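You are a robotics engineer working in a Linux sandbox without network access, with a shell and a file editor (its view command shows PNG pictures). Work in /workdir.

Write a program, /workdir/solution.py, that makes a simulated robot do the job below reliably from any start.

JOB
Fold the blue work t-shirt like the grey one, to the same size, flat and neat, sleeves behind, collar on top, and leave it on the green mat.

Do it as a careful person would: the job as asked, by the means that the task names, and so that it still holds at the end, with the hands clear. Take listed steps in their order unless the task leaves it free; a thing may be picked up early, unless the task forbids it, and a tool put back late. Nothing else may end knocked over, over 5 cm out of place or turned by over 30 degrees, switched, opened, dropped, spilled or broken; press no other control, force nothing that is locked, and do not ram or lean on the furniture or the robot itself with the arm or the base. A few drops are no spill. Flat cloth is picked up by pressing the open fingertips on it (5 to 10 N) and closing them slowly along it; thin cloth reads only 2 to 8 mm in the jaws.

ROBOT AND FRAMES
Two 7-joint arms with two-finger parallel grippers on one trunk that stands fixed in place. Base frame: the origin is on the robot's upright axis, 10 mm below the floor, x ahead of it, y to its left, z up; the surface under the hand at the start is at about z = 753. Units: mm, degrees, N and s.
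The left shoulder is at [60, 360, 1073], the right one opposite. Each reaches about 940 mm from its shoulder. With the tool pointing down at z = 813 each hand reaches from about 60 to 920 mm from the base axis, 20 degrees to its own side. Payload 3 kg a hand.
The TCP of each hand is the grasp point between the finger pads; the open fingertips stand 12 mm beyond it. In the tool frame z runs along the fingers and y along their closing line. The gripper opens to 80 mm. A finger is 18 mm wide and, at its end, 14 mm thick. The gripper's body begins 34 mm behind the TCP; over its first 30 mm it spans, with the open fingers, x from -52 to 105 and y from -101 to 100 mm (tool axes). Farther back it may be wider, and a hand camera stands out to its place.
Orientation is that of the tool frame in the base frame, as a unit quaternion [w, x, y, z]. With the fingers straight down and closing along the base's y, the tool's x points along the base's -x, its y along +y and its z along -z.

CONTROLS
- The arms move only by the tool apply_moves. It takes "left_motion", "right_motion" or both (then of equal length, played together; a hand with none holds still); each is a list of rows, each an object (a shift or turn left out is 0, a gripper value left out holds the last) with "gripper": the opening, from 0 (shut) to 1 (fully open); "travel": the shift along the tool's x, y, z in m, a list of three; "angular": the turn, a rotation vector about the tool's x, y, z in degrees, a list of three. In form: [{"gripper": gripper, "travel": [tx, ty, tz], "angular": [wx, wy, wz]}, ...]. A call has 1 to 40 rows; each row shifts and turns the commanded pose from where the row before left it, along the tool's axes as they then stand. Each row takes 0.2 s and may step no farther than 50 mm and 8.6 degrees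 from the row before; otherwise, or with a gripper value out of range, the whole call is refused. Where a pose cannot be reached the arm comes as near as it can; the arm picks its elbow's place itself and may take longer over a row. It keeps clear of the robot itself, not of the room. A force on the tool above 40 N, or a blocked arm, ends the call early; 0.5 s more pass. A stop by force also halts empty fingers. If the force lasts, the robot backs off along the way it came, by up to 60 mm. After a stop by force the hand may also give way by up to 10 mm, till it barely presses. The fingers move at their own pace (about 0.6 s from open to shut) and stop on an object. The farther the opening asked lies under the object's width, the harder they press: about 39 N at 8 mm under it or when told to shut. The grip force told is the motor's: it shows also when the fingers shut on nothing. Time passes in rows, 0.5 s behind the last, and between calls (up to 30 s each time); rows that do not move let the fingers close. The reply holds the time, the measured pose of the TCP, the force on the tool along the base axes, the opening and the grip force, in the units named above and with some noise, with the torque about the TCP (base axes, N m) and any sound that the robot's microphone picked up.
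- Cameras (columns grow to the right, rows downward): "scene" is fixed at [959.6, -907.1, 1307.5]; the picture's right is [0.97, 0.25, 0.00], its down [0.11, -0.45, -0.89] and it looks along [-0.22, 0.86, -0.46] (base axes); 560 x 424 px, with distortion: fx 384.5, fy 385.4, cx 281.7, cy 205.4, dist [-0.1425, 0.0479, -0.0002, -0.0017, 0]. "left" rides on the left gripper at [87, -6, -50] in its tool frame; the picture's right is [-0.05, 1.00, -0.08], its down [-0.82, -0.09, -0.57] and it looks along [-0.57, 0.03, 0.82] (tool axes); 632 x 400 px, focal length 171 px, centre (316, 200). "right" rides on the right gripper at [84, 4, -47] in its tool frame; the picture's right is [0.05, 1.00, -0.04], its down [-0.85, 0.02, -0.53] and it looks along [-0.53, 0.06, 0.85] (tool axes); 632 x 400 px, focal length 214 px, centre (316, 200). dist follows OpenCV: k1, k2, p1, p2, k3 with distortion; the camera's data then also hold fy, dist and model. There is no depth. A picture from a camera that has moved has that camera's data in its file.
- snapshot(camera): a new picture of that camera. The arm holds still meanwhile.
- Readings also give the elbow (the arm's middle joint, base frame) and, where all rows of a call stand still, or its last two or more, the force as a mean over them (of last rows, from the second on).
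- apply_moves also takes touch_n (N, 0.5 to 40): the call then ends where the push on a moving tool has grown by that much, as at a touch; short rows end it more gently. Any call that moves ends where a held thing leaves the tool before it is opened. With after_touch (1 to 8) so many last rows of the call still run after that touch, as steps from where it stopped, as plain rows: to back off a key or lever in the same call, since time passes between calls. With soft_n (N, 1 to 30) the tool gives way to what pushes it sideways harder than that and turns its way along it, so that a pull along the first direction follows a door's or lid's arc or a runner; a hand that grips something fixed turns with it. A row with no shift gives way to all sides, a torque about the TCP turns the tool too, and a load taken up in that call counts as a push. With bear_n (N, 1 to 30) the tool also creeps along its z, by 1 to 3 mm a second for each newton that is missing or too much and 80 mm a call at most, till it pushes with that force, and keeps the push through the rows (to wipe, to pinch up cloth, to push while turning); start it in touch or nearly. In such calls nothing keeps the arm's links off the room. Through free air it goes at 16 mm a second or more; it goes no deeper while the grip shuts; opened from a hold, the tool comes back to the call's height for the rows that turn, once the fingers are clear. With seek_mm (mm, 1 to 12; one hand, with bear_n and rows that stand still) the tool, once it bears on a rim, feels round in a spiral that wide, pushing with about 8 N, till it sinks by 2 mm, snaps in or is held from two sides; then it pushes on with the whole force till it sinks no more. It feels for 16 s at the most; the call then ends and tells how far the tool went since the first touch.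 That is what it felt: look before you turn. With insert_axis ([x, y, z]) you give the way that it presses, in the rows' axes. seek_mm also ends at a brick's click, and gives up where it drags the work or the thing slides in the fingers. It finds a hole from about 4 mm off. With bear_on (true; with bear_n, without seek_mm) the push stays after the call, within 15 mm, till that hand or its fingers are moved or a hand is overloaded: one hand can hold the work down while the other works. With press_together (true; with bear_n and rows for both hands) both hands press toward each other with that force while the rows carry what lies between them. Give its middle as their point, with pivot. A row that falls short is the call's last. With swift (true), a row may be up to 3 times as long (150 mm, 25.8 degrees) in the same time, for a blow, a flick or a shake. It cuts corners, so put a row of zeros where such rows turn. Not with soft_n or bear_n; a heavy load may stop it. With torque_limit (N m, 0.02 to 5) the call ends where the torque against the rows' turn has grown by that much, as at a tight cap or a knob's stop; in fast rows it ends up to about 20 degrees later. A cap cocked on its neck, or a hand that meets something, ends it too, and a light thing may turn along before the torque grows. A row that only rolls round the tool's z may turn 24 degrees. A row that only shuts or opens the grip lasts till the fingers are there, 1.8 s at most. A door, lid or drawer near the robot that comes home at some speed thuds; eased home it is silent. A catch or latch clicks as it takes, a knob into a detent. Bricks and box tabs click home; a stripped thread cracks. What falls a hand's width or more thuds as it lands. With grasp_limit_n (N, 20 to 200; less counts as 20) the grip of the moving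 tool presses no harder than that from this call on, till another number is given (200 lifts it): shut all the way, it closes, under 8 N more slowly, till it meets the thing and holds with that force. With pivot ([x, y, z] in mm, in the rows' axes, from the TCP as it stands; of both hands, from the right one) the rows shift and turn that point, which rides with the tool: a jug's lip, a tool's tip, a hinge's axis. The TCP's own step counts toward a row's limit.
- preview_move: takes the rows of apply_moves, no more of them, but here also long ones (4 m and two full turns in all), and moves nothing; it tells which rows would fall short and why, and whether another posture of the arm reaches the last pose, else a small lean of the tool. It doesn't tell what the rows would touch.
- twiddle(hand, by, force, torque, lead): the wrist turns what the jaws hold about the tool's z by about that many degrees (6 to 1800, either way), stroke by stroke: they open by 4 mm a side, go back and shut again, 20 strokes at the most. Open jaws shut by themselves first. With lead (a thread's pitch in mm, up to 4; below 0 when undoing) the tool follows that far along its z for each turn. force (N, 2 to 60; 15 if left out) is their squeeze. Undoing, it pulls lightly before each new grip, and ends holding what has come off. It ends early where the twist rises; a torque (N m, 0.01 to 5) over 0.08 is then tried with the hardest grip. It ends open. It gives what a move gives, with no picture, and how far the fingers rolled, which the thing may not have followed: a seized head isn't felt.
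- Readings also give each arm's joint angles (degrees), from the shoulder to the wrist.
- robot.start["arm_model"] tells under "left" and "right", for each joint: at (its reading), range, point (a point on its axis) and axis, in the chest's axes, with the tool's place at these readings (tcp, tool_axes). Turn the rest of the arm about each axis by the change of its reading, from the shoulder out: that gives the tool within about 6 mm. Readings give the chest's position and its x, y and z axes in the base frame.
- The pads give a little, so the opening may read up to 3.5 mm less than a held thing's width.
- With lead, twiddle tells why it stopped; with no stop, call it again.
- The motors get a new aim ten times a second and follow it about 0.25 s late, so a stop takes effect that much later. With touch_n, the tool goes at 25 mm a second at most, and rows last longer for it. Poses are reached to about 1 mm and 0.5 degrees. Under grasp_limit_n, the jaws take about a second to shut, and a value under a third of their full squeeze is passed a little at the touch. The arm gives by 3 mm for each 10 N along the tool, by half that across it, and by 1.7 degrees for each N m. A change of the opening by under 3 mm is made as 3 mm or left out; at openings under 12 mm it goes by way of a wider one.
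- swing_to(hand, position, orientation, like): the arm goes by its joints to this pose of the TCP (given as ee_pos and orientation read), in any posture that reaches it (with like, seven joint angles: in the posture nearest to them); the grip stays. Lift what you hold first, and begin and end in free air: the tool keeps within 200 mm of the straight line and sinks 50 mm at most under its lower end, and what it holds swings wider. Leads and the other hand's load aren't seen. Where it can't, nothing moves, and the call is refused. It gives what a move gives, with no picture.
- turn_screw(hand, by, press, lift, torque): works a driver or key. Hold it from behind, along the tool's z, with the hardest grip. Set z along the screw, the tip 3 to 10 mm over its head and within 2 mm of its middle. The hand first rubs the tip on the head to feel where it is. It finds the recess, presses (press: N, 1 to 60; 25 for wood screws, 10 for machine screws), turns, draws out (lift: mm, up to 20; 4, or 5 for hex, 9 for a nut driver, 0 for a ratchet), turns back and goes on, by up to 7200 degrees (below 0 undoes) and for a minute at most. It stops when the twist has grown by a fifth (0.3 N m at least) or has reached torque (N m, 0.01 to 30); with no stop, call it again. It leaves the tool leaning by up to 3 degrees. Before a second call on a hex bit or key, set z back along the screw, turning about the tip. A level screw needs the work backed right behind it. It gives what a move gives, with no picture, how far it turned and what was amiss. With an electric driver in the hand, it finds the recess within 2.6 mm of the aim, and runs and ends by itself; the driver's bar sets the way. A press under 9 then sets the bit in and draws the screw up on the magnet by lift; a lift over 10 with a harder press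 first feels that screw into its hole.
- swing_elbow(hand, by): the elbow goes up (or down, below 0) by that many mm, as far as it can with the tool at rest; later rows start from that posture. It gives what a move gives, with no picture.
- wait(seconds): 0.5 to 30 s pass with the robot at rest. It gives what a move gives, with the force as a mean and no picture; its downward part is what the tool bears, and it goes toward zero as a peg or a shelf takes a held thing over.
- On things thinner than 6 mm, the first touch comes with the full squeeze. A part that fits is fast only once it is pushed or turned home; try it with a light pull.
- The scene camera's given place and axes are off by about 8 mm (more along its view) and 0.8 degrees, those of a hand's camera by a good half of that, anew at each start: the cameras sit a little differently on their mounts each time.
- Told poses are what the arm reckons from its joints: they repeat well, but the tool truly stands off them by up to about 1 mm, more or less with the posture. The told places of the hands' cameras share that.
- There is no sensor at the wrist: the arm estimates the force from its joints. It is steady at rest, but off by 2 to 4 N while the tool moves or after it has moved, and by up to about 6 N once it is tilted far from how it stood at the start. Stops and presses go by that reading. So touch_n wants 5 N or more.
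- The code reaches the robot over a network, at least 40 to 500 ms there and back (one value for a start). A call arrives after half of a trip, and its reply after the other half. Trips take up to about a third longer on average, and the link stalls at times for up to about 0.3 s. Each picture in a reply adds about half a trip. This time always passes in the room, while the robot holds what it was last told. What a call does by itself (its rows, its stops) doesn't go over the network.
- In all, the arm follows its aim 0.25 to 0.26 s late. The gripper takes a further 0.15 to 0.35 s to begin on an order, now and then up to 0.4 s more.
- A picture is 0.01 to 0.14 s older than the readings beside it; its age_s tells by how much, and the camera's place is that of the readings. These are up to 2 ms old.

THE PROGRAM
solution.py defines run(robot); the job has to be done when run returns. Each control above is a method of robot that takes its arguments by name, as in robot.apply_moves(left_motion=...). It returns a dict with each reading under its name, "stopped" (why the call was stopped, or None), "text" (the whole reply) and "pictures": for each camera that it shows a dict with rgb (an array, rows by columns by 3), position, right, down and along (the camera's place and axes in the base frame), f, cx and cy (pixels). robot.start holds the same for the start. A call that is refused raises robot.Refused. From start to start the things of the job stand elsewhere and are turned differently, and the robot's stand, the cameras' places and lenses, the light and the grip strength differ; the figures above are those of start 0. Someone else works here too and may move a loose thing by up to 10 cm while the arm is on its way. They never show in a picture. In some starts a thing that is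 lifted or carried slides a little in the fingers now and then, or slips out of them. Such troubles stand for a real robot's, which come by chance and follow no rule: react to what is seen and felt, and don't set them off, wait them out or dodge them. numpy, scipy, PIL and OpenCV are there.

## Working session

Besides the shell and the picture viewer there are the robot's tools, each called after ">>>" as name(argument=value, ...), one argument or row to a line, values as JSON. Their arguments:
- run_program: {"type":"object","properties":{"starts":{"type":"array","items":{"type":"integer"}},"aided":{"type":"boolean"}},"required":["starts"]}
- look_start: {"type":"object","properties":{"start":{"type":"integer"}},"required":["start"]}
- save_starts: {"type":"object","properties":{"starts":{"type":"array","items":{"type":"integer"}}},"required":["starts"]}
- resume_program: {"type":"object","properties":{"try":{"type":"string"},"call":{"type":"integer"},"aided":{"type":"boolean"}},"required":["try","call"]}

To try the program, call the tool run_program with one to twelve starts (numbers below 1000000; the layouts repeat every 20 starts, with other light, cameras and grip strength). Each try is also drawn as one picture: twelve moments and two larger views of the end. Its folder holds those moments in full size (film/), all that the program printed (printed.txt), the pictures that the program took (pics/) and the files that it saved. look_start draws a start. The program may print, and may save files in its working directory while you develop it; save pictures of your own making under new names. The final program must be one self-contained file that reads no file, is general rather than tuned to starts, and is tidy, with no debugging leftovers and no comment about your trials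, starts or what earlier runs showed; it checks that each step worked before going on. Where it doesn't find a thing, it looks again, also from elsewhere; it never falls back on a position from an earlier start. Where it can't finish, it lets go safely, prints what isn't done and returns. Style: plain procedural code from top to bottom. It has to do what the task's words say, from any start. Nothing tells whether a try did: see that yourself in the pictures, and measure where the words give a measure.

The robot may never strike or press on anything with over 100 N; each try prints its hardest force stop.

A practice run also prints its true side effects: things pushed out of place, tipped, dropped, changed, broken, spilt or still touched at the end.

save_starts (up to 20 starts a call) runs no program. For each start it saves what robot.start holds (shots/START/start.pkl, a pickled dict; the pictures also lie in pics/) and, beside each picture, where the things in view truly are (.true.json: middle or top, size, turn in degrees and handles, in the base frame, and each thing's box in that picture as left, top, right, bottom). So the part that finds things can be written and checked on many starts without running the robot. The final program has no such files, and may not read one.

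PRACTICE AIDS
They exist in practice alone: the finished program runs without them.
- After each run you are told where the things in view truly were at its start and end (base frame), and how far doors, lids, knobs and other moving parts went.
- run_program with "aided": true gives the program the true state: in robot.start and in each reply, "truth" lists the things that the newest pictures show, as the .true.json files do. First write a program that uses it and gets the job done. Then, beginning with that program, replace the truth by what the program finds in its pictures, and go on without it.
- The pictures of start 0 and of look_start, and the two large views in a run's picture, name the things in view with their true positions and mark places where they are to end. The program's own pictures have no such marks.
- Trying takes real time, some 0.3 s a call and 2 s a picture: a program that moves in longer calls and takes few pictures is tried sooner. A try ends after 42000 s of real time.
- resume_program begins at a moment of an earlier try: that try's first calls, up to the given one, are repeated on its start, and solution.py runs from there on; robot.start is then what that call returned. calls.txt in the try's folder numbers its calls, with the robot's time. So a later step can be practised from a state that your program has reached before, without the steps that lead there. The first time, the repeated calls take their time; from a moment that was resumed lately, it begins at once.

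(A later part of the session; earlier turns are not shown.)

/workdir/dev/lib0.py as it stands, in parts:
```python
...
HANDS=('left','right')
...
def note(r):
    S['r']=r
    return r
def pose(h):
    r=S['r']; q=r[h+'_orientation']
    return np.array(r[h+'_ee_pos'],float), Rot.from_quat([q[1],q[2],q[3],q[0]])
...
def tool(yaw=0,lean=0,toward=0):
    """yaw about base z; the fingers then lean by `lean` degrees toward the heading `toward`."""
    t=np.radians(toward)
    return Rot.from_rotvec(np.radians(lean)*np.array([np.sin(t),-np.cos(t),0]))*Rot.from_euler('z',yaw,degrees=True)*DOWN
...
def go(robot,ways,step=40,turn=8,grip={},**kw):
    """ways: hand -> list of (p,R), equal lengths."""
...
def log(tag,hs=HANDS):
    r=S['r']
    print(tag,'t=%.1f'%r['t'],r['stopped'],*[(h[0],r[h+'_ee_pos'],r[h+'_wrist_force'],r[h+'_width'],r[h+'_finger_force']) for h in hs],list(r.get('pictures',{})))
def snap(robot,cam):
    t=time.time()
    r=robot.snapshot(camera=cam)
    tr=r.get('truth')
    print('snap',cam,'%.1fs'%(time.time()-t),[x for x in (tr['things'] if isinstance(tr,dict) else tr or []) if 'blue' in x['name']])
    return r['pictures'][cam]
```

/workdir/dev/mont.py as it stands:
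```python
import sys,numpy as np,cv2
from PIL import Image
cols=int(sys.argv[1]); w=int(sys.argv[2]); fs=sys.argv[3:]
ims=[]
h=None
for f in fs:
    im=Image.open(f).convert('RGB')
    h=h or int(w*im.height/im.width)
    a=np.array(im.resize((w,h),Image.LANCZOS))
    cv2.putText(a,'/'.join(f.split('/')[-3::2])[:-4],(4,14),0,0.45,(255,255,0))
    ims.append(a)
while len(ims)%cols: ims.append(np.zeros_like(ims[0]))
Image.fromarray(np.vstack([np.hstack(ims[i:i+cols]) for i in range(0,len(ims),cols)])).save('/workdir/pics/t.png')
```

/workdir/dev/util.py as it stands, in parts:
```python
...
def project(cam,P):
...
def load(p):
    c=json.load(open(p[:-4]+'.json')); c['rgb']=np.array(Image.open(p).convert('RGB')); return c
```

View /workdir/pics/t.png

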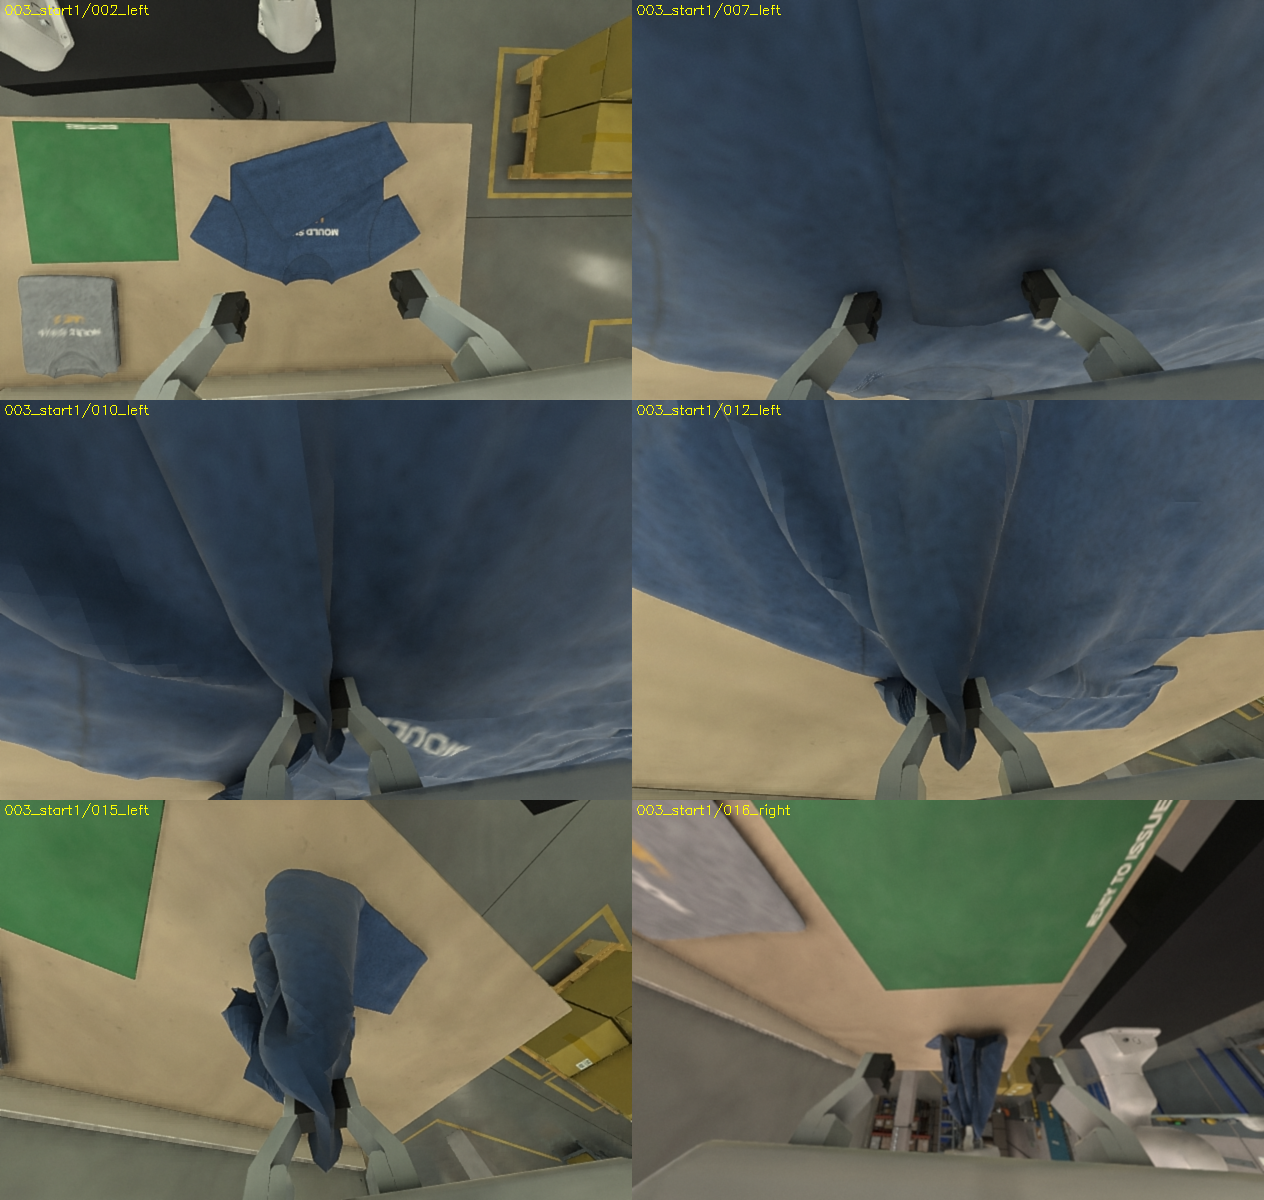

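```bash
cd /workdir; python3 -c "
import sys; sys.path.insert(0,'dev')
from util import *
c=load('runs/003_start1/pics/002_left.png')
n=np.array([853,333.]); W=np.array([74,720.]);W/=np.linalg.norm(W); U=np.array([W[1],-W[0]])
s,w=np.meshgrid(np.arange(-60,560,1.),np.arange(420,-420,-1.),indexing='ij')
P=n-s[...,None]*U+w[...,None]*W
u,v,ok=project(c,np.dstack([P,np.full_like(s,750)]))
im=cv2.remap(c['rgb'],u.astype('f4'),v.astype('f4'),cv2.INTER_CUBIC)
f=im.astype(float)
m=((f[...,2]-f[...,0])>-10)&(f[...,2]>f[...,1]-5)&(f[...,0]<130)
m=cv2.morphologyEx(m.astype('u1'),cv2.MORPH_OPEN,np.ones((5,5)))
m[545:]=0
cs=max(cv2.findContours(m,0,1)[0],key=cv2.contourArea)
print([(int(p[1]-60),int(420-p[0])) for p in cv2.approxPolyDP(cs,2.5,True)[:,0]])
im=np.clip(im*1.5,0,255).astype('u1')
for a in range(0,560,100):
  for b in range(-400,401,100): cv2.drawMarker(im,(420-b,a+60),(255,0,0),0,7)
Image.fromarray(im).save('pics/t.png')
for i in range(20):
    t=json.load(open(f'shots/{i}/pics/000_scene.true.json'))['things']
    a=np.radians(t[0]['yaw']+90); R=np.array([[np.cos(a),np.sin(a)],[-np.sin(a),np.cos(a)]])
    oc=np.array(t[1]['own_corners'])[:,:2]; d=oc[3]-oc[2]
    m=R@t[0]['top'][:2]
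    print(i,'rot',round(np.degrees(a)),'mat',m.round(),'neck-mat',(R@t[1]['neck'][:2]-m).round(),'yaw rel',round(np.degrees(np.arctan2(-d[0],d[1])-a),1),np.linalg.norm(d).round(),'Lsh',(R@[60,360]-m).round(),'Rsh',(R@[60,-360]-m).round())
"
```

```text
[(153, -379), (129, -352), (48, -220), (3, -100), (-10, -85), (5, -44), (8, -9), (4, 39), (-10, 73), (9, 101), (43, 195), (135, 345), (155, 366), (164, 366), (284, 287), (284, 279), (270, 245), (273, 239), (340, 236), (347, 241), (394, 310), (414, 302), (484, 257), (484, 114), (380, -240), (368, -248), (272, -252), (269, -261), (284, -295), (282, -302), (166, -375)]
0 rot 10 mat [ 583. -313.] neck-mat [352. 633.] yaw rel -0.1 724.0 Lsh [-462.  657.] Rsh [-587.  -52.]
1 rot -6 mat [ 527. -220.] neck-mat [287. 640.] yaw rel 0.1 724.0 Lsh [-505.  584.] Rsh [-430. -132.]
2 rot 3 mat [ 504. -296.] neck-mat [374. 603.] yaw rel -5.5 723.0 Lsh [-425.  652.] Rsh [-463.  -67.]
3 rot 13 mat [ 556. -355.] neck-mat [304. 668.] yaw rel -0.8 723.0 Lsh [-417.  693.] Rsh [-579.   -9.]
4 rot 0 mat [ 475. -225.] neck-mat [358. 718.] yaw rel 11.2 724.0 Lsh [-415.  585.] Rsh [-415. -135.]
5 rot 15 mat [ 557. -222.] neck-mat [329. 606.] yaw rel -2.2 724.0 Lsh [-405.  554.] Rsh [-592. -142.]
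6 rot 9 mat [ 517. -319.] neck-mat [346. 667.] yaw rel 5.2 724.0 Lsh [-402.  665.] Rsh [-515.  -46.]
7 rot 6 mat [ 480. -327.] neck-mat [372. 621.] yaw rel -5.8 724.0 Lsh [-383.  679.] Rsh [-458.  -37.]
8 rot 1 mat [ 472. -198.] neck-mat [292. 618.] yaw rel 1.5 724.0 Lsh [-405.  557.] Rsh [-418. -163.]
9 rot 7 mat [ 530. -353.] neck-mat [315. 643.] yaw rel -2.5 723.0 Lsh [-426.  703.] Rsh [-514.  -11.]
10 rot 3 mat [ 605. -270.] neck-mat [344. 656.] yaw rel 5.7 724.0 Lsh [-526.  626.] Rsh [-564.  -93.]
11 rot -6 mat [ 524. -343.] neck-mat [300. 682.] yaw rel -0.5 725.0 Lsh [-502.  707.] Rsh [-426.   -9.]
12 rot -1 mat [ 468. -380.] neck-mat [327. 647.] yaw rel -4.1 724.0 Lsh [-414.  741.] Rsh [-401.   21.]
13 rot 0 mat [ 574. -372.] neck-mat [314. 693.] yaw rel 4.0 724.0 Lsh [-514.  732.] Rsh [-514.   12.]
14 rot 1 mat [ 478. -202.] neck-mat [375. 648.] yaw rel -2.2 724.0 Lsh [-411.  561.] Rsh [-424. -159.]
15 rot 8 mat [ 494. -211.] neck-mat [328. 673.] yaw rel 0.6 724.0 Lsh [-385.  559.] Rsh [-485. -154.]
16 rot 9 mat [ 583. -375.] neck-mat [325. 628.] yaw rel -5.4 723.0 Lsh [-467.  721.] Rsh [-580.   10.]
17 rot 14 mat [ 541. -258.] neck-mat [353. 669.] yaw rel 5.5 724.0 Lsh [-395.  593.] Rsh [-569. -105.]
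18 rot -1 mat [ 556. -242.] neck-mat [335. 640.] yaw rel 1.8 723.0 Lsh [-503.  603.] Rsh [-490. -117.]
19 rot -11 mat [ 511. -382.] neck-mat [318. 656.] yaw rel -1.6 724.0 Lsh [-521.  747.] Rsh [-384.   41.]
```

View /workdir/pics/t.png

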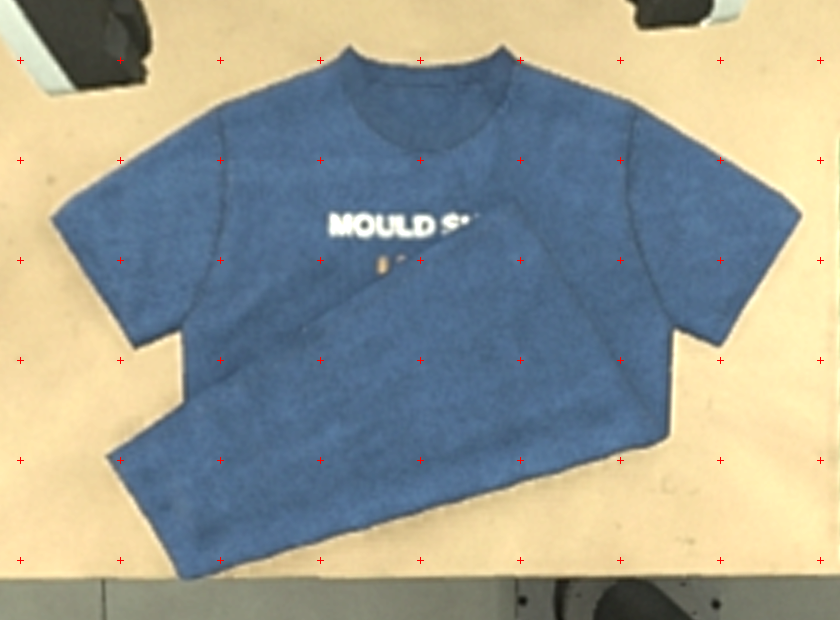

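```bash
cd /workdir; cat >> dev/lib0.py <<'E'
def unit(a): return np.array([np.cos(np.radians(a)),np.sin(np.radians(a))])
def P3(p,z): return np.array([p[0],p[1],z],float)
def at(fr,s,w): return fr[0]-s*unit(fr[1])+w*unit(fr[1]+90)
def truth(r,name='blue'): return [x for x in r['truth'] if name in x['name']][0]
def pinch(robot,g,zt,op=45,force=7):
    go(robot,{h:[(P3(p,zt+70),R),(P3(p,zt+20),R)] for h,(p,R) in g.items()},step=48,turn=8.5,grip={h:op/80 for h in g})
    rows=[{'gripper':op/80}]*3+[{'gripper':float(x),'travel':[0.0003*(-1)**i,0,0]} for i,x in enumerate(np.linspace(op/80,0,7)[1:])]+[{'gripper':0}]*2
    t=time.time()
    r=note(robot.apply_moves(**{h+'_motion':rows for h in g},bear_n=force))
    log('pinch %.1fs'%(time.time()-t),g)
    return r
def release(robot,hs,op=45):
    t=time.time()
    r=note(robot.apply_moves(**{h+'_motion':[{'gripper':op/80}] for h in hs}))
    log('release %.1fs'%(time.time()-t),hs)
    go(robot,{h:[(pose(h)[0]+[0,0,80],pose(h)[1])] for h in hs},step=30)
def view(robot,hs=HANDS,x=560):
    go(robot,{h:[((x,250 if h=='left' else -250,1230),tool(0,-25))] for h in hs},step=49,turn=8.5)
    for h in hs: snap(robot,h)
E
cat dev/lib0.py > solution.py; cat >> solution.py <<'E'
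def run(robot):
    note(robot.start)
    b=truth(robot.start); m=truth(robot.start,'mat'); zt=m['top'][2]-3; a=m['yaw']+90
    U,V=unit(a),unit(a+90); edge=U@m['top'][:2]-230
    oc=np.array(b['own_corners'])[:,:2]; d=oc[3]-oc[2]
    fr=(np.array(b['neck'][:2]),np.degrees(np.arctan2(-d[0],d[1])))
    sh=np.array([60,-360.])
    u=edge+390; v=V@sh+np.sqrt(max(760**2-(u-U@sh)**2,0))
    goal=(u*U+v*V-at((np.zeros(2),a-16),35,137),a-16)
    print(fr,goal,edge)
    p=at(fr,200,-305); q=at(goal,200,-305)
    h='right'
    rad=np.degrees(np.arctan2(*(p-sh)[::-1]))
    R=tool(fr[1]-30) if np.linalg.norm(p-sh)<780 else tool(rad,18,rad)
    go(robot,{'left':[((500,450,1050),tool(0))],h:[(P3(p,zt+100),R)]},step=49)
    pinch(robot,{h:(p,R)},zt)
    snap(robot,h)
    R2=tool(goal[1]-30) if np.linalg.norm(p-sh)<780 else tool(rad+goal[1]-fr[1])
    go(robot,{h:[(P3(p,zt+35),R),(P3(q,zt+35),R2),(P3(q,zt+20),R2)]},step=35)
    release(robot,[h])
    view(robot)
    for k in range(2):
        t=time.time(); robot.wait(seconds=1.0); print(time.time()-t)
E
```

```text
(no output)
```

>>> run_program(
  starts=[1,10],
  aided=true,
)

```text
start 1: the program ran to its end; ended at 27 s after 12 calls; force stops 0; side effects: none; picture: runs/004_start1/film.png
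truly, at the start (base frame, mm): green mat top [501.0, -274.0, 750.0], turned -96.0 degrees; blue work t-shirt middle [604.0, 376.0, 751.0], its own corners (two of the hem, then the upper outer ends) [[496.0, 698.0, 749.0], [713.0, 258.0, 755.0], [686.0, -14.0, 748.0], [760.0, 706.0, 748.0]], the middle of its top edge [853.0, 333.0, 749.0], 75% lying open
truly, at the end (base frame, mm): green mat top [501.0, -274.0, 750.0], turned -96.0 degrees; blue work t-shirt middle [484.0, 2.0, 752.0], its own corners (two of the hem, then the upper outer ends) [[526.0, 337.0, 750.0], [532.0, -153.0, 757.0], [411.0, -357.0, 751.0], [763.0, 234.0, 748.0]], the middle of its top edge [683.0, -139.0, 752.0], 71% lying open
(array([853., 333.]), np.float64(-5.868128565410461)) (array([677.62287922, -84.83163022]), -22.0) 296.89626851484195
go 1.7s t=2.9 None ('l', [500.0, 448.2, 1049.9], [0.0, 2.1, 1.3], 80.0, 0.0) ('r', [624.2, 48.3, 847.2], [-1.0, -0.4, -0.4], 80.0, 0.0) []
go 8.5s t=5.2 None ('r', [622.3, 51.4, 766.5], [0.0, -1.0, -1.5], 44.9, 0.0) []
pinch 44.2s t=9.2 None ('r', [623.3, 52.9, 762.2], [0.1, 0.0, 7.8], 4.1, 24.5) []
snap right 4.1s [{'name': 'blue work t-shirt', 'centre': [602.0, 365.0, 751.0], 'corners': [[749.0, 711.0, 749.0], [371.0, 628.0, 757.0], [644.0, -25.0, 749.0], [782.0, 110.0, 748.0]], 'top_z': 768.0, 'own_corners': [[504.0, 690.0, 750.0], [708.0, 243.0, 754.0], [669.0, -20.0, 754.0], [766.0, 690.0, 748.0]], 'lies_open': 0.73, 'neck': [846.0, 314.0, 749.0]}]
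go 49.5s t=13.5 None ('r', [378.4, -295.1, 766.2], [-3.3, 0.6, 15.3], 4.1, 24.2) []
release 34.1s t=16.8 None ('r', [378.1, -294.8, 767.2], [-0.4, 1.7, 0.1], 44.9, 0.1) []
go 8.1s t=18.2 None ('r', [378.0, -295.2, 843.8], [-0.5, -0.4, -1.1], 44.9, 0.1) []
go 2.0s t=21.8 None ('l', [560.4, 252.1, 1229.8], [0.2, 0.2, 2.3], 80.0, 0.0) ('r', [559.2, -248.9, 1230.0], [-0.4, -1.4, -0.6], 44.9, 0.1) []
snap left 1.0s [{'name': 'blue work t-shirt', 'centre': [484.0, 2.0, 752.0], 'corners': [[379.0, 334.0, 757.0], [250.0, -162.0, 738.0], [543.0, -301.0, 751.0], [755.0, 260.0, 749.0]], 'top_z': 773.0, 'own_corners': [[526.0, 337.0, 750.0], [532.0, -153.0, 757.0], [411.0, -357.0, 751.0], [763.0, 234.0, 748.0]], 'lies_open': 0.71, 'neck': [683.0, -139.0, 752.0]}]
snap right 0.7s [{'name': 'blue work t-shirt', 'centre': [484.0, 2.0, 752.0], 'corners': [[379.0, 334.0, 757.0], [250.0, -162.0, 738.0], [543.0, -301.0, 751.0], [755.0, 260.0, 749.0]], 'top_z': 773.0, 'own_corners': [[526.0, 337.0, 750.0], [532.0, -153.0, 757.0], [411.0, -357.0, 751.0], [763.0, 234.0, 748.0]], 'lies_open': 0.71, 'neck': [683.0, -139.0, 752.0]}]
0.9426395893096924
0.8973743915557861

start 10: the program ran to its end; ended at 24 s after 12 calls; force stops 0; side effects: none; picture: runs/004_start10/film.png
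truly, at the start (base frame, mm): green mat top [618.0, -238.0, 735.0], turned -87.0 degrees; blue work t-shirt middle [674.0, 413.0, 735.0], its own corners (two of the hem, then the upper outer ends) [[489.0, 697.0, 734.0], [810.0, 326.0, 740.0], [852.0, 57.0, 733.0], [742.0, 773.0, 733.0]], the middle of its top edge [927.0, 435.0, 733.0], 75% lying open
truly, at the end (base frame, mm): green mat top [618.0, -238.0, 735.0], turned -87.0 degrees; blue work t-shirt middle [674.0, 413.0, 735.0], its own corners (two of the hem, then the upper outer ends) [[489.0, 697.0, 734.0], [810.0, 326.0, 740.0], [852.0, 57.0, 733.0], [742.0, 773.0, 733.0]], the middle of its top edge [927.0, 435.0, 733.0], 75% lying open
(array([927., 435.]), np.float64(8.734135440835734)) (array([ 773.75441219, -231.48659206]), -13.0) 374.697094892506
go 1.5s t=2.5 None ('l', [499.3, 449.8, 1050.1], [-1.8, -1.5, 0.3], 79.9, 0.0) ('r', [775.0, 103.8, 833.4], [0.4, -0.6, 1.5], 79.9, 0.1) []
go 5.2s t=4.3 None ('r', [774.1, 102.0, 750.6], [0.3, -0.9, 2.1], 45.1, 0.0) []
pinch 6.9s t=5.7 None ('r', [773.9, 101.9, 749.2], [0.5, -1.0, 2.6], 45.1, 0.1) []
snap right 6.7s [{'name': 'blue work t-shirt', 'centre': [674.0, 413.0, 735.0], 'corners': [[720.0, 788.0, 734.0], [379.0, 601.0, 742.0], [835.0, 36.0, 734.0], [922.0, 220.0, 733.0]], 'top_z': 749.0, 'own_corners': [[489.0, 697.0, 734.0], [810.0, 326.0, 740.0], [852.0, 57.0, 733.0], [742.0, 773.0, 733.0]], 'lies_open': 0.75, 'neck': [927.0, 435.0, 733.0]}]
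go 14.8s t=12.0 None ('r', [509.8, -483.2, 752.4], [-1.2, 0.4, 2.4], 45.1, 0.1) []
release 1.1s t=13.3 None ('r', [510.4, -482.5, 751.3], [-1.3, 0.5, 2.0], 45.1, 0.0) []
go 1.0s t=15.1 None ('r', [510.1, -482.2, 831.9], [0.4, 0.8, 1.8], 45.1, 0.1) []
go 1.9s t=18.3 None ('l', [560.0, 250.3, 1229.9], [-1.3, 1.6, 1.2], 79.9, 0.0) ('r', [561.2, -249.9, 1229.6], [-0.4, 1.2, 1.8], 45.1, 0.1) []
snap left 1.0s [{'name': 'blue work t-shirt', 'centre': [674.0, 413.0, 735.0], 'corners': [[720.0, 788.0, 734.0], [379.0, 601.0, 742.0], [835.0, 36.0, 734.0], [922.0, 220.0, 733.0]], 'top_z': 749.0, 'own_corners': [[489.0, 697.0, 734.0], [810.0, 326.0, 740.0], [852.0, 57.0, 733.0], [742.0, 773.0, 733.0]], 'lies_open': 0.75, 'neck': [927.0, 435.0, 733.0]}]
snap right 0.9s [{'name': 'blue work t-shirt', 'centre': [674.0, 413.0, 735.0], 'corners': [[720.0, 788.0, 734.0], [379.0, 601.0, 742.0], [835.0, 36.0, 734.0], [922.0, 220.0, 733.0]], 'top_z': 749.0, 'own_corners': [[489.0, 697.0, 734.0], [810.0, 326.0, 740.0], [852.0, 57.0, 733.0], [742.0, 773.0, 733.0]], 'lies_open': 0.75, 'neck': [927.0, 435.0, 733.0]}]
1.1576027870178223
1.046921968460083
```

```bash
cd /workdir; ls runs; cut -c1-170 runs/004*/printed.txt;  cut -c1-170 runs/005*/printed.txt; python3 dev/mont.py 3 560 $(ls runs/00[45]*/pics/*.png | grep -v 000_)
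```

```text
002_start1
003_start1
004_start1
004_start10
(array([853., 333.]), np.float64(-5.868128565410461)) (array([677.62287922, -84.83163022]), -22.0) 296.89626851484195
go 1.7s t=2.9 None ('l', [500.0, 448.2, 1049.9], [0.0, 2.1, 1.3], 80.0, 0.0) ('r', [624.2, 48.3, 847.2], [-1.0, -0.4, -0.4], 80.0, 0.0) []
go 8.5s t=5.2 None ('r', [622.3, 51.4, 766.5], [0.0, -1.0, -1.5], 44.9, 0.0) []
pinch 44.2s t=9.2 None ('r', [623.3, 52.9, 762.2], [0.1, 0.0, 7.8], 4.1, 24.5) []
snap right 4.1s [{'name': 'blue work t-shirt', 'centre': [602.0, 365.0, 751.0], 'corners': [[749.0, 711.0, 749.0], [371.0, 628.0, 757.0], [644.0, -25.0, 749.0], [782.0, 1
go 49.5s t=13.5 None ('r', [378.4, -295.1, 766.2], [-3.3, 0.6, 15.3], 4.1, 24.2) []
release 34.1s t=16.8 None ('r', [378.1, -294.8, 767.2], [-0.4, 1.7, 0.1], 44.9, 0.1) []
go 8.1s t=18.2 None ('r', [378.0, -295.2, 843.8], [-0.5, -0.4, -1.1], 44.9, 0.1) []
go 2.0s t=21.8 None ('l', [560.4, 252.1, 1229.8], [0.2, 0.2, 2.3], 80.0, 0.0) ('r', [559.2, -248.9, 1230.0], [-0.4, -1.4, -0.6], 44.9, 0.1) []
snap left 1.0s [{'name': 'blue work t-shirt', 'centre': [484.0, 2.0, 752.0], 'corners': [[379.0, 334.0, 757.0], [250.0, -162.0, 738.0], [543.0, -301.0, 751.0], [755.0, 26
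snap right 0.7s [{'name': 'blue work t-shirt', 'centre': [484.0, 2.0, 752.0], 'corners': [[379.0, 334.0, 757.0], [250.0, -162.0, 738.0], [543.0, -301.0, 751.0], [755.0, 2
0.9426395893096924
0.8973743915557861
(array([927., 435.]), np.float64(8.734135440835734)) (array([ 773.75441219, -231.48659206]), -13.0) 374.697094892506
go 1.5s t=2.5 None ('l', [499.3, 449.8, 1050.1], [-1.8, -1.5, 0.3], 79.9, 0.0) ('r', [775.0, 103.8, 833.4], [0.4, -0.6, 1.5], 79.9, 0.1) []
go 5.2s t=4.3 None ('r', [774.1, 102.0, 750.6], [0.3, -0.9, 2.1], 45.1, 0.0) []
pinch 6.9s t=5.7 None ('r', [773.9, 101.9, 749.2], [0.5, -1.0, 2.6], 45.1, 0.1) []
snap right 6.7s [{'name': 'blue work t-shirt', 'centre': [674.0, 413.0, 735.0], 'corners': [[720.0, 788.0, 734.0], [379.0, 601.0, 742.0], [835.0, 36.0, 734.0], [922.0, 22
go 14.8s t=12.0 None ('r', [509.8, -483.2, 752.4], [-1.2, 0.4, 2.4], 45.1, 0.1) []
release 1.1s t=13.3 None ('r', [510.4, -482.5, 751.3], [-1.3, 0.5, 2.0], 45.1, 0.0) []
go 1.0s t=15.1 None ('r', [510.1, -482.2, 831.9], [0.4, 0.8, 1.8], 45.1, 0.1) []
go 1.9s t=18.3 None ('l', [560.0, 250.3, 1229.9], [-1.3, 1.6, 1.2], 79.9, 0.0) ('r', [561.2, -249.9, 1229.6], [-0.4, 1.2, 1.8], 45.1, 0.1) []
snap left 1.0s [{'name': 'blue work t-shirt', 'centre': [674.0, 413.0, 735.0], 'corners': [[720.0, 788.0, 734.0], [379.0, 601.0, 742.0], [835.0, 36.0, 734.0], [922.0, 220
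snap right 0.9s [{'name': 'blue work t-shirt', 'centre': [674.0, 413.0, 735.0], 'corners': [[720.0, 788.0, 734.0], [379.0, 601.0, 742.0], [835.0, 36.0, 734.0], [922.0, 22
1.1576027870178223
1.046921968460083cut: 'runs/005*/printed.txt': No such file or directory
```

View /workdir/pics/t.png

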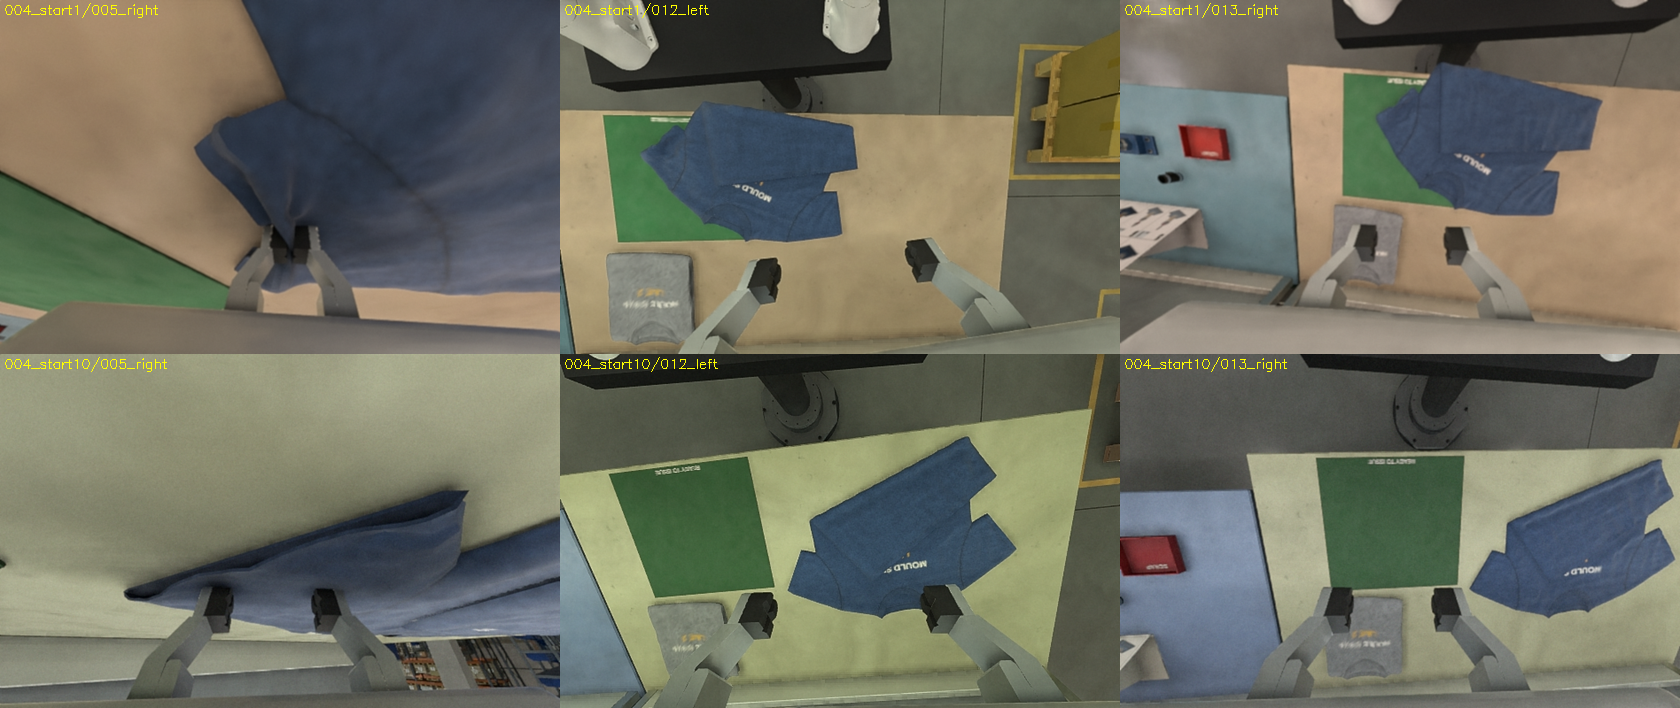

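```bash
cd /workdir; python3 - <<'E'
s=open('dev/lib0.py').read()
s=s.replace("""[x for x in (tr['things'] if isinstance(tr,dict) else tr or []) if 'blue' in x['name']])""","""[(np.int_(x['own_corners']).tolist(),np.int_(x['neck']).tolist(),x['top_z'],x['lies_open']) for x in (tr or []) if 'blue' in x['name']] if say else '')""").replace("def snap(robot,cam):","def snap(robot,cam,say=False):").replace("for h in hs: snap(robot,h)","for h in hs: snap(robot,h,h==hs[0])")
s=s.replace("""    log('pinch %.1fs'%(time.time()-t),g)
""","""    log('pinch %.1fs'%(time.time()-t),g)
    print([l for l in r['text'].split('\\n') if not l.startswith(('left_','right_','chest','t:'))])
""").replace(",list(r.get('pictures',{})))",")")
open('dev/lib0.py','w').write(s)
E
cat dev/lib0.py > solution.py; cat >> solution.py <<'E'
def run(robot):
    note(robot.start)
    zt=747; a=-6; U,V=unit(a),unit(a+90); edge=297
    T=lambda u,v,z: P3((edge+u)*U+v*V,zt+z)
    fr=(np.array([683,-139.]),-30.8)
    pr=at(fr,34,137); pl=np.array([526-32,337-20.])
    Rr=tool(fr[1]+180); Rl=tool(90)
    go(robot,{'left':[(P3(pl,zt+250),tool(45)),(P3(pl,zt+100),Rl)],'right':[(P3(pr,zt+250)+[-50,-80,0],tool(75)),(P3(pr,zt+100),Rr)]},step=49,turn=8.5,grip={h:45/80 for h in HANDS})
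    snap(robot,'left'); snap(robot,'right')
    pinch(robot,{'left':(pl,Rl),'right':(pr,Rr)},zt)
    snap(robot,'left'); snap(robot,'right')
    go(robot,{'left':[(P3(pl,zt+80),Rl),(T(120,310,380),tool(30)),(T(-20,300,600),tool(-20))],'right':[(P3(pr,zt+60),Rr),(T(200,-200,300),tool(110)),(T(-20,-275,520),tool(90+a))]},step=35)
    snap(robot,'scene',1); snap(robot,'right')
    go(robot,{'left':[(T(-20,300,480),tool(-20)),(T(380,300,100),tool(-10)),(T(470,298,22),tool(-10))],'right':[(T(-20,-275,400),tool(90+a)),(T(370,-275,30),tool(90+a)),(T(380,-275,25),tool(90+a))]},step=35)
    snap(robot,'left',1)
    release(robot,['left'])
    view(robot,['left']); snap(robot,'right')
E
```

```text
(no output)
```

>>> resume_program(
  try="004_start1",
  call=12,
  aided=true,
)

```text
start 1: the program ran to its end; ended at 64 s after 17 calls; force stops 0; side effects: wt shirt is still touched; picture: runs/005_start1/film.png
truly, at the start (base frame, mm): green mat top [501.0, -274.0, 750.0], turned -96.0 degrees; blue work t-shirt middle [604.0, 376.0, 751.0], its own corners (two of the hem, then the upper outer ends) [[496.0, 698.0, 749.0], [713.0, 258.0, 755.0], [686.0, -14.0, 748.0], [760.0, 706.0, 748.0]], the middle of its top edge [853.0, 333.0, 749.0], 75% lying open
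truly, at the end (base frame, mm): green mat top [501.0, -274.0, 750.0], turned -96.0 degrees; blue work t-shirt middle [511.0, -70.0, 749.0], its own corners (two of the hem, then the upper outer ends) [[803.0, 189.0, 757.0], [333.0, 302.0, 755.0], [248.0, -244.0, 652.0], [499.0, -195.0, 761.0]], the middle of its top edge [528.0, -376.0, 752.0], 78% lying open; folded grey t-shirt middle [918.0, -435.0, 757.0], turned -99.0 degrees
go 2.8s t=31.1 None ('l', [494.1, 317.8, 847.5], [1.3, 0.2, 2.1], 44.9, 0.1) ('r', [722.4, -2.3, 846.6], [-0.1, 0.4, -1.3], 44.9, 0.1)
snap left 0.9s 
snap right 0.8s 
go 4.2s t=33.7 None ('l', [493.3, 317.4, 766.1], [-1.1, 0.2, 0.5], 44.9, 0.1) ('r', [723.8, -3.4, 766.8], [-0.8, 0.1, -0.6], 44.9, 0.1)
pinch 112.5s t=42.8 None ('l', [493.4, 316.8, 762.3], [0.3, -1.3, 7.7], 3.8, 24.9) ('r', [724.7, -3.4, 762.1], [-1.8, -1.5, 7.6], 6.7, 3.1)
["left joints allow a turn about the tool's z of: [350.0, -70.0]", "right joints allow a turn about the tool's z of: [260.0, -100.0]"]
snap left 4.3s 
snap right 5.4s 
go 54.4s t=49.8 None ('l', [308.9, 267.2, 1345.1], [0.6, -0.2, -0.4], 3.8, 24.7) ('r', [245.8, -300.4, 1265.1], [0.5, 0.8, -1.1], 3.8, 24.9)
snap scene 4.1s [([[323, 251, 1325], [249, 291, 895], [240, -227, 765], [275, -179, 1070]], [234, -337, 1134], 1346.0, 0.11)]
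snap right 4.3s 
go 53.4s t=56.4 None ('l', [796.2, 217.1, 770.9], [-2.6, -0.6, 1.2], 3.8, 24.9) ('r', [645.0, -344.0, 773.5], [-1.8, 1.2, 1.9], 3.8, 25.1)
snap left 4.1s [([[813, 202, 754], [333, 302, 755], [248, -244, 653], [499, -195, 761]], [528, -376, 752], 778.0, 0.77)]
release 19.2s t=58.8 None ('l', [795.7, 217.4, 769.7], [0.6, -0.5, 0.6], 45.2, 0.1)
go 10.9s t=60.2 None ('l', [796.3, 217.1, 849.0], [0.5, 0.9, -1.3], 45.2, 0.1)
go 21.2s t=63.1 None ('l', [560.9, 251.1, 1230.3], [-0.6, -1.1, -2.1], 45.2, 0.1)
snap left 2.8s [([[803, 189, 757], [333, 302, 755], [248, -244, 652], [499, -195, 761]], [528, -376, 752], 778.0, 0.78)]
snap right 3.4s
```

```bash
cd /workdir; ls runs; python3 dev/mont.py 3 560 $(ls runs/005*/pics/*.png | grep -v 000_)
```

```text
002_start1
003_start1
004_start1
004_start10
005_start1
```

View /workdir/pics/t.png

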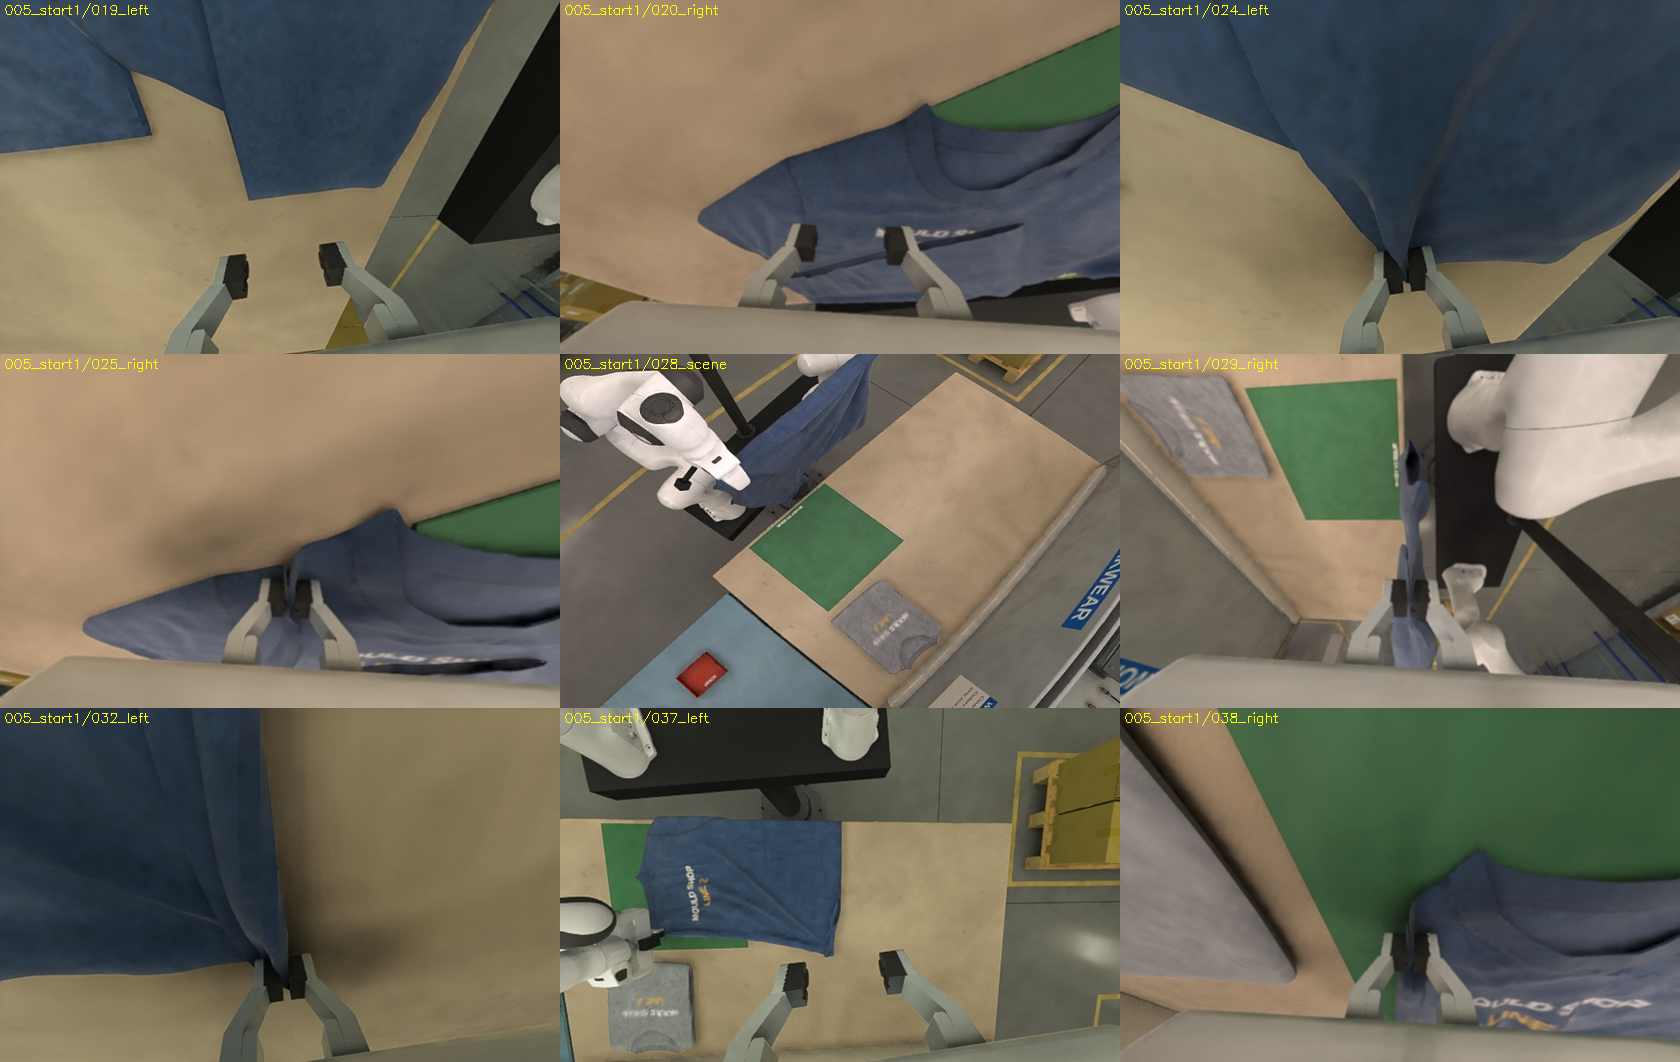

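```bash
cd /workdir; cat >> dev/lib0.py <<'E'
def pinch(robot,g,zt,op=45,force=7,dz=12.5):
    go(robot,{h:[(P3(p,zt+22),R),(P3(p,zt+dz),R)] for h,(p,R) in g.items()},step=45,turn=8.5,grip={h:op/80 for h in g})
    rows=[{'gripper':0}]
    t=time.time()
    r=note(robot.apply_moves(**{h+'_motion':rows for h in g},grasp_limit_n=100))
    log('pinch %.1fs'%(time.time()-t),g)
    print([l for l in r['text'].split('\n') if not l.startswith(('left','right','chest','t:'))])
    return r
def release(robot,hs,op=30,up=60):
    t=time.time()
    r=note(robot.apply_moves(**{h+'_motion':[{'gripper':op/80}]+[{'travel':[0,0,-up/3000]}]*3 for h in hs}))
    log('release %.1fs'%(time.time()-t),hs)
E
cat dev/lib0.py > solution.py; cat >> solution.py <<'E'
def run(robot):
    note(robot.start)
    zt=747; a=-6; U,V=unit(a),unit(a+90); edge=297
    T=lambda u,v,z: P3((edge+u)*U+v*V,zt+z)
    pl=np.array([693,191.]); Rl=tool(-103)
    go(robot,{'left':[(P3(pl,zt+100),Rl)]},step=49,turn=8.5,grip={'left':45/80})
    pinch(robot,{'left':(pl,Rl)},zt)
    snap(robot,'left')
    def both(pts,step=35):
        go(robot,{'left':[(T(u,-275+d,z),tool(a-90,l,a)) for u,z,l,d in pts],'right':[(T(u,-275,z),tool(a+90,l,a)) for u,z,l,d in pts]},step=step)
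    both([(390,60,0,560),(450,330,15,595)])
    snap(robot,'left',1)
    both([(520,525,35,603)])
    snap(robot,'left',1)
    both([(440,470,35,603),(60,70,20,603),(25,32,20,603)])
    snap(robot,'left',1);snap(robot,'right')
    release(robot,HANDS)
    view(robot)
E
```

```text
(no output)
```

>>> resume_program(
  try="005_start1",
  call=29,
  aided=true,
)

```text
start 1: the program ran to its end; ended at 91 s after 15 calls; force stops 0; side effects: none; picture: runs/006_start1/film.png
truly, at the start (base frame, mm): green mat top [501.0, -274.0, 750.0], turned -96.0 degrees; blue work t-shirt middle [604.0, 376.0, 751.0], its own corners (two of the hem, then the upper outer ends) [[496.0, 698.0, 749.0], [713.0, 258.0, 755.0], [686.0, -14.0, 748.0], [760.0, 706.0, 748.0]], the middle of its top edge [853.0, 333.0, 749.0], 75% lying open
truly, at the end (base frame, mm): green mat top [501.0, -274.0, 750.0], turned -96.0 degrees; blue work t-shirt middle [475.0, -41.0, 753.0], its own corners (two of the hem, then the upper outer ends) [[423.0, 249.0, 786.0], [687.0, 287.0, 749.0], [767.0, -234.0, 748.0], [495.0, -213.0, 756.0]], the middle of its top edge [403.0, -333.0, 752.0], 72% lying open
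go 26.6s t=67.6 None ('l', [692.6, 188.8, 846.4], [0.2, 1.3, 1.7], 45.2, 0.1)
go 10.1s t=69.0 None ('l', [692.6, 191.1, 762.6], [-0.8, 0.7, 4.7], 45.2, 0.1)
pinch 22.5s t=72.1 None ('l', [692.4, 190.9, 762.5], [-0.1, 0.5, 5.4], 4.1, 24.8)
[]
snap left 2.7s 
go 25.3s t=75.4 None ('l', [778.0, 237.1, 1075.4], [-1.9, -4.8, -2.5], 4.1, 24.6) ('r', [714.8, -350.8, 1077.7], [0.1, 4.6, -1.7], 3.8, 25.1)
snap left 3.3s [([[825, 225, 1006], [755, 298, 752], [487, -206, 753], [732, -242, 877]], [708, -368, 949], 1087.0, 0.29)]
go 16.5s t=78.0 None ('l', [845.5, 240.0, 1272.3], [-1.5, -6.4, 0.1], 4.1, 24.1) ('r', [783.4, -356.7, 1272.0], [0.8, 7.3, 0.8], 3.8, 25.5)
snap left 2.6s [([[897, 223, 1210], [887, 252, 904], [795, -239, 790], [809, -244, 1078]], [791, -370, 1147], 1285.0, 0.09)]
go 53.7s t=85.3 None ('l', [358.2, 294.6, 775.2], [0.4, -8.5, 0.9], 4.1, 24.1) ('r', [293.3, -304.9, 778.9], [0.9, 7.5, -0.5], 3.8, 25.5)
snap left 3.8s [([[424, 267, 774], [696, 279, 755], [767, -234, 748], [494, -211, 756]], [398, -329, 752], 789.0, 0.71)]
snap right 5.9s 
release 24.2s t=88.8 None ('l', [337.5, 298.3, 831.3], [0.5, 0.1, 0.5], 29.9, 0.1) ('r', [271.0, -303.8, 834.3], [0.0, 1.0, -1.2], 29.6, 0.0)
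go 7.1s t=90.1 None ('l', [354.6, 293.9, 862.1], [0.6, 1.1, -0.4], 29.9, 0.1) ('r', [280.9, -302.5, 846.7], [-0.2, 0.9, 0.5], 29.6, 0.1)
snap left 0.7s [([[423, 249, 786], [687, 287, 749], [767, -234, 748], [495, -213, 756]], [403, -333, 752], 786.0, 0.72)]
snap right 0.7s
```

```bash
cd /workdir; tail -n 2 runs/00[56]*/calls.txt; python3 dev/mont.py 3 560 $(ls runs/006*/pics/*.png | tail -7)
```

```text
==> runs/005_start1/calls.txt <==
28 63.4 s snapshot
29 63.9 s snapshot

==> runs/006_start1/calls.txt <==
43 90.4 s snapshot
44 90.8 s snapshot
```

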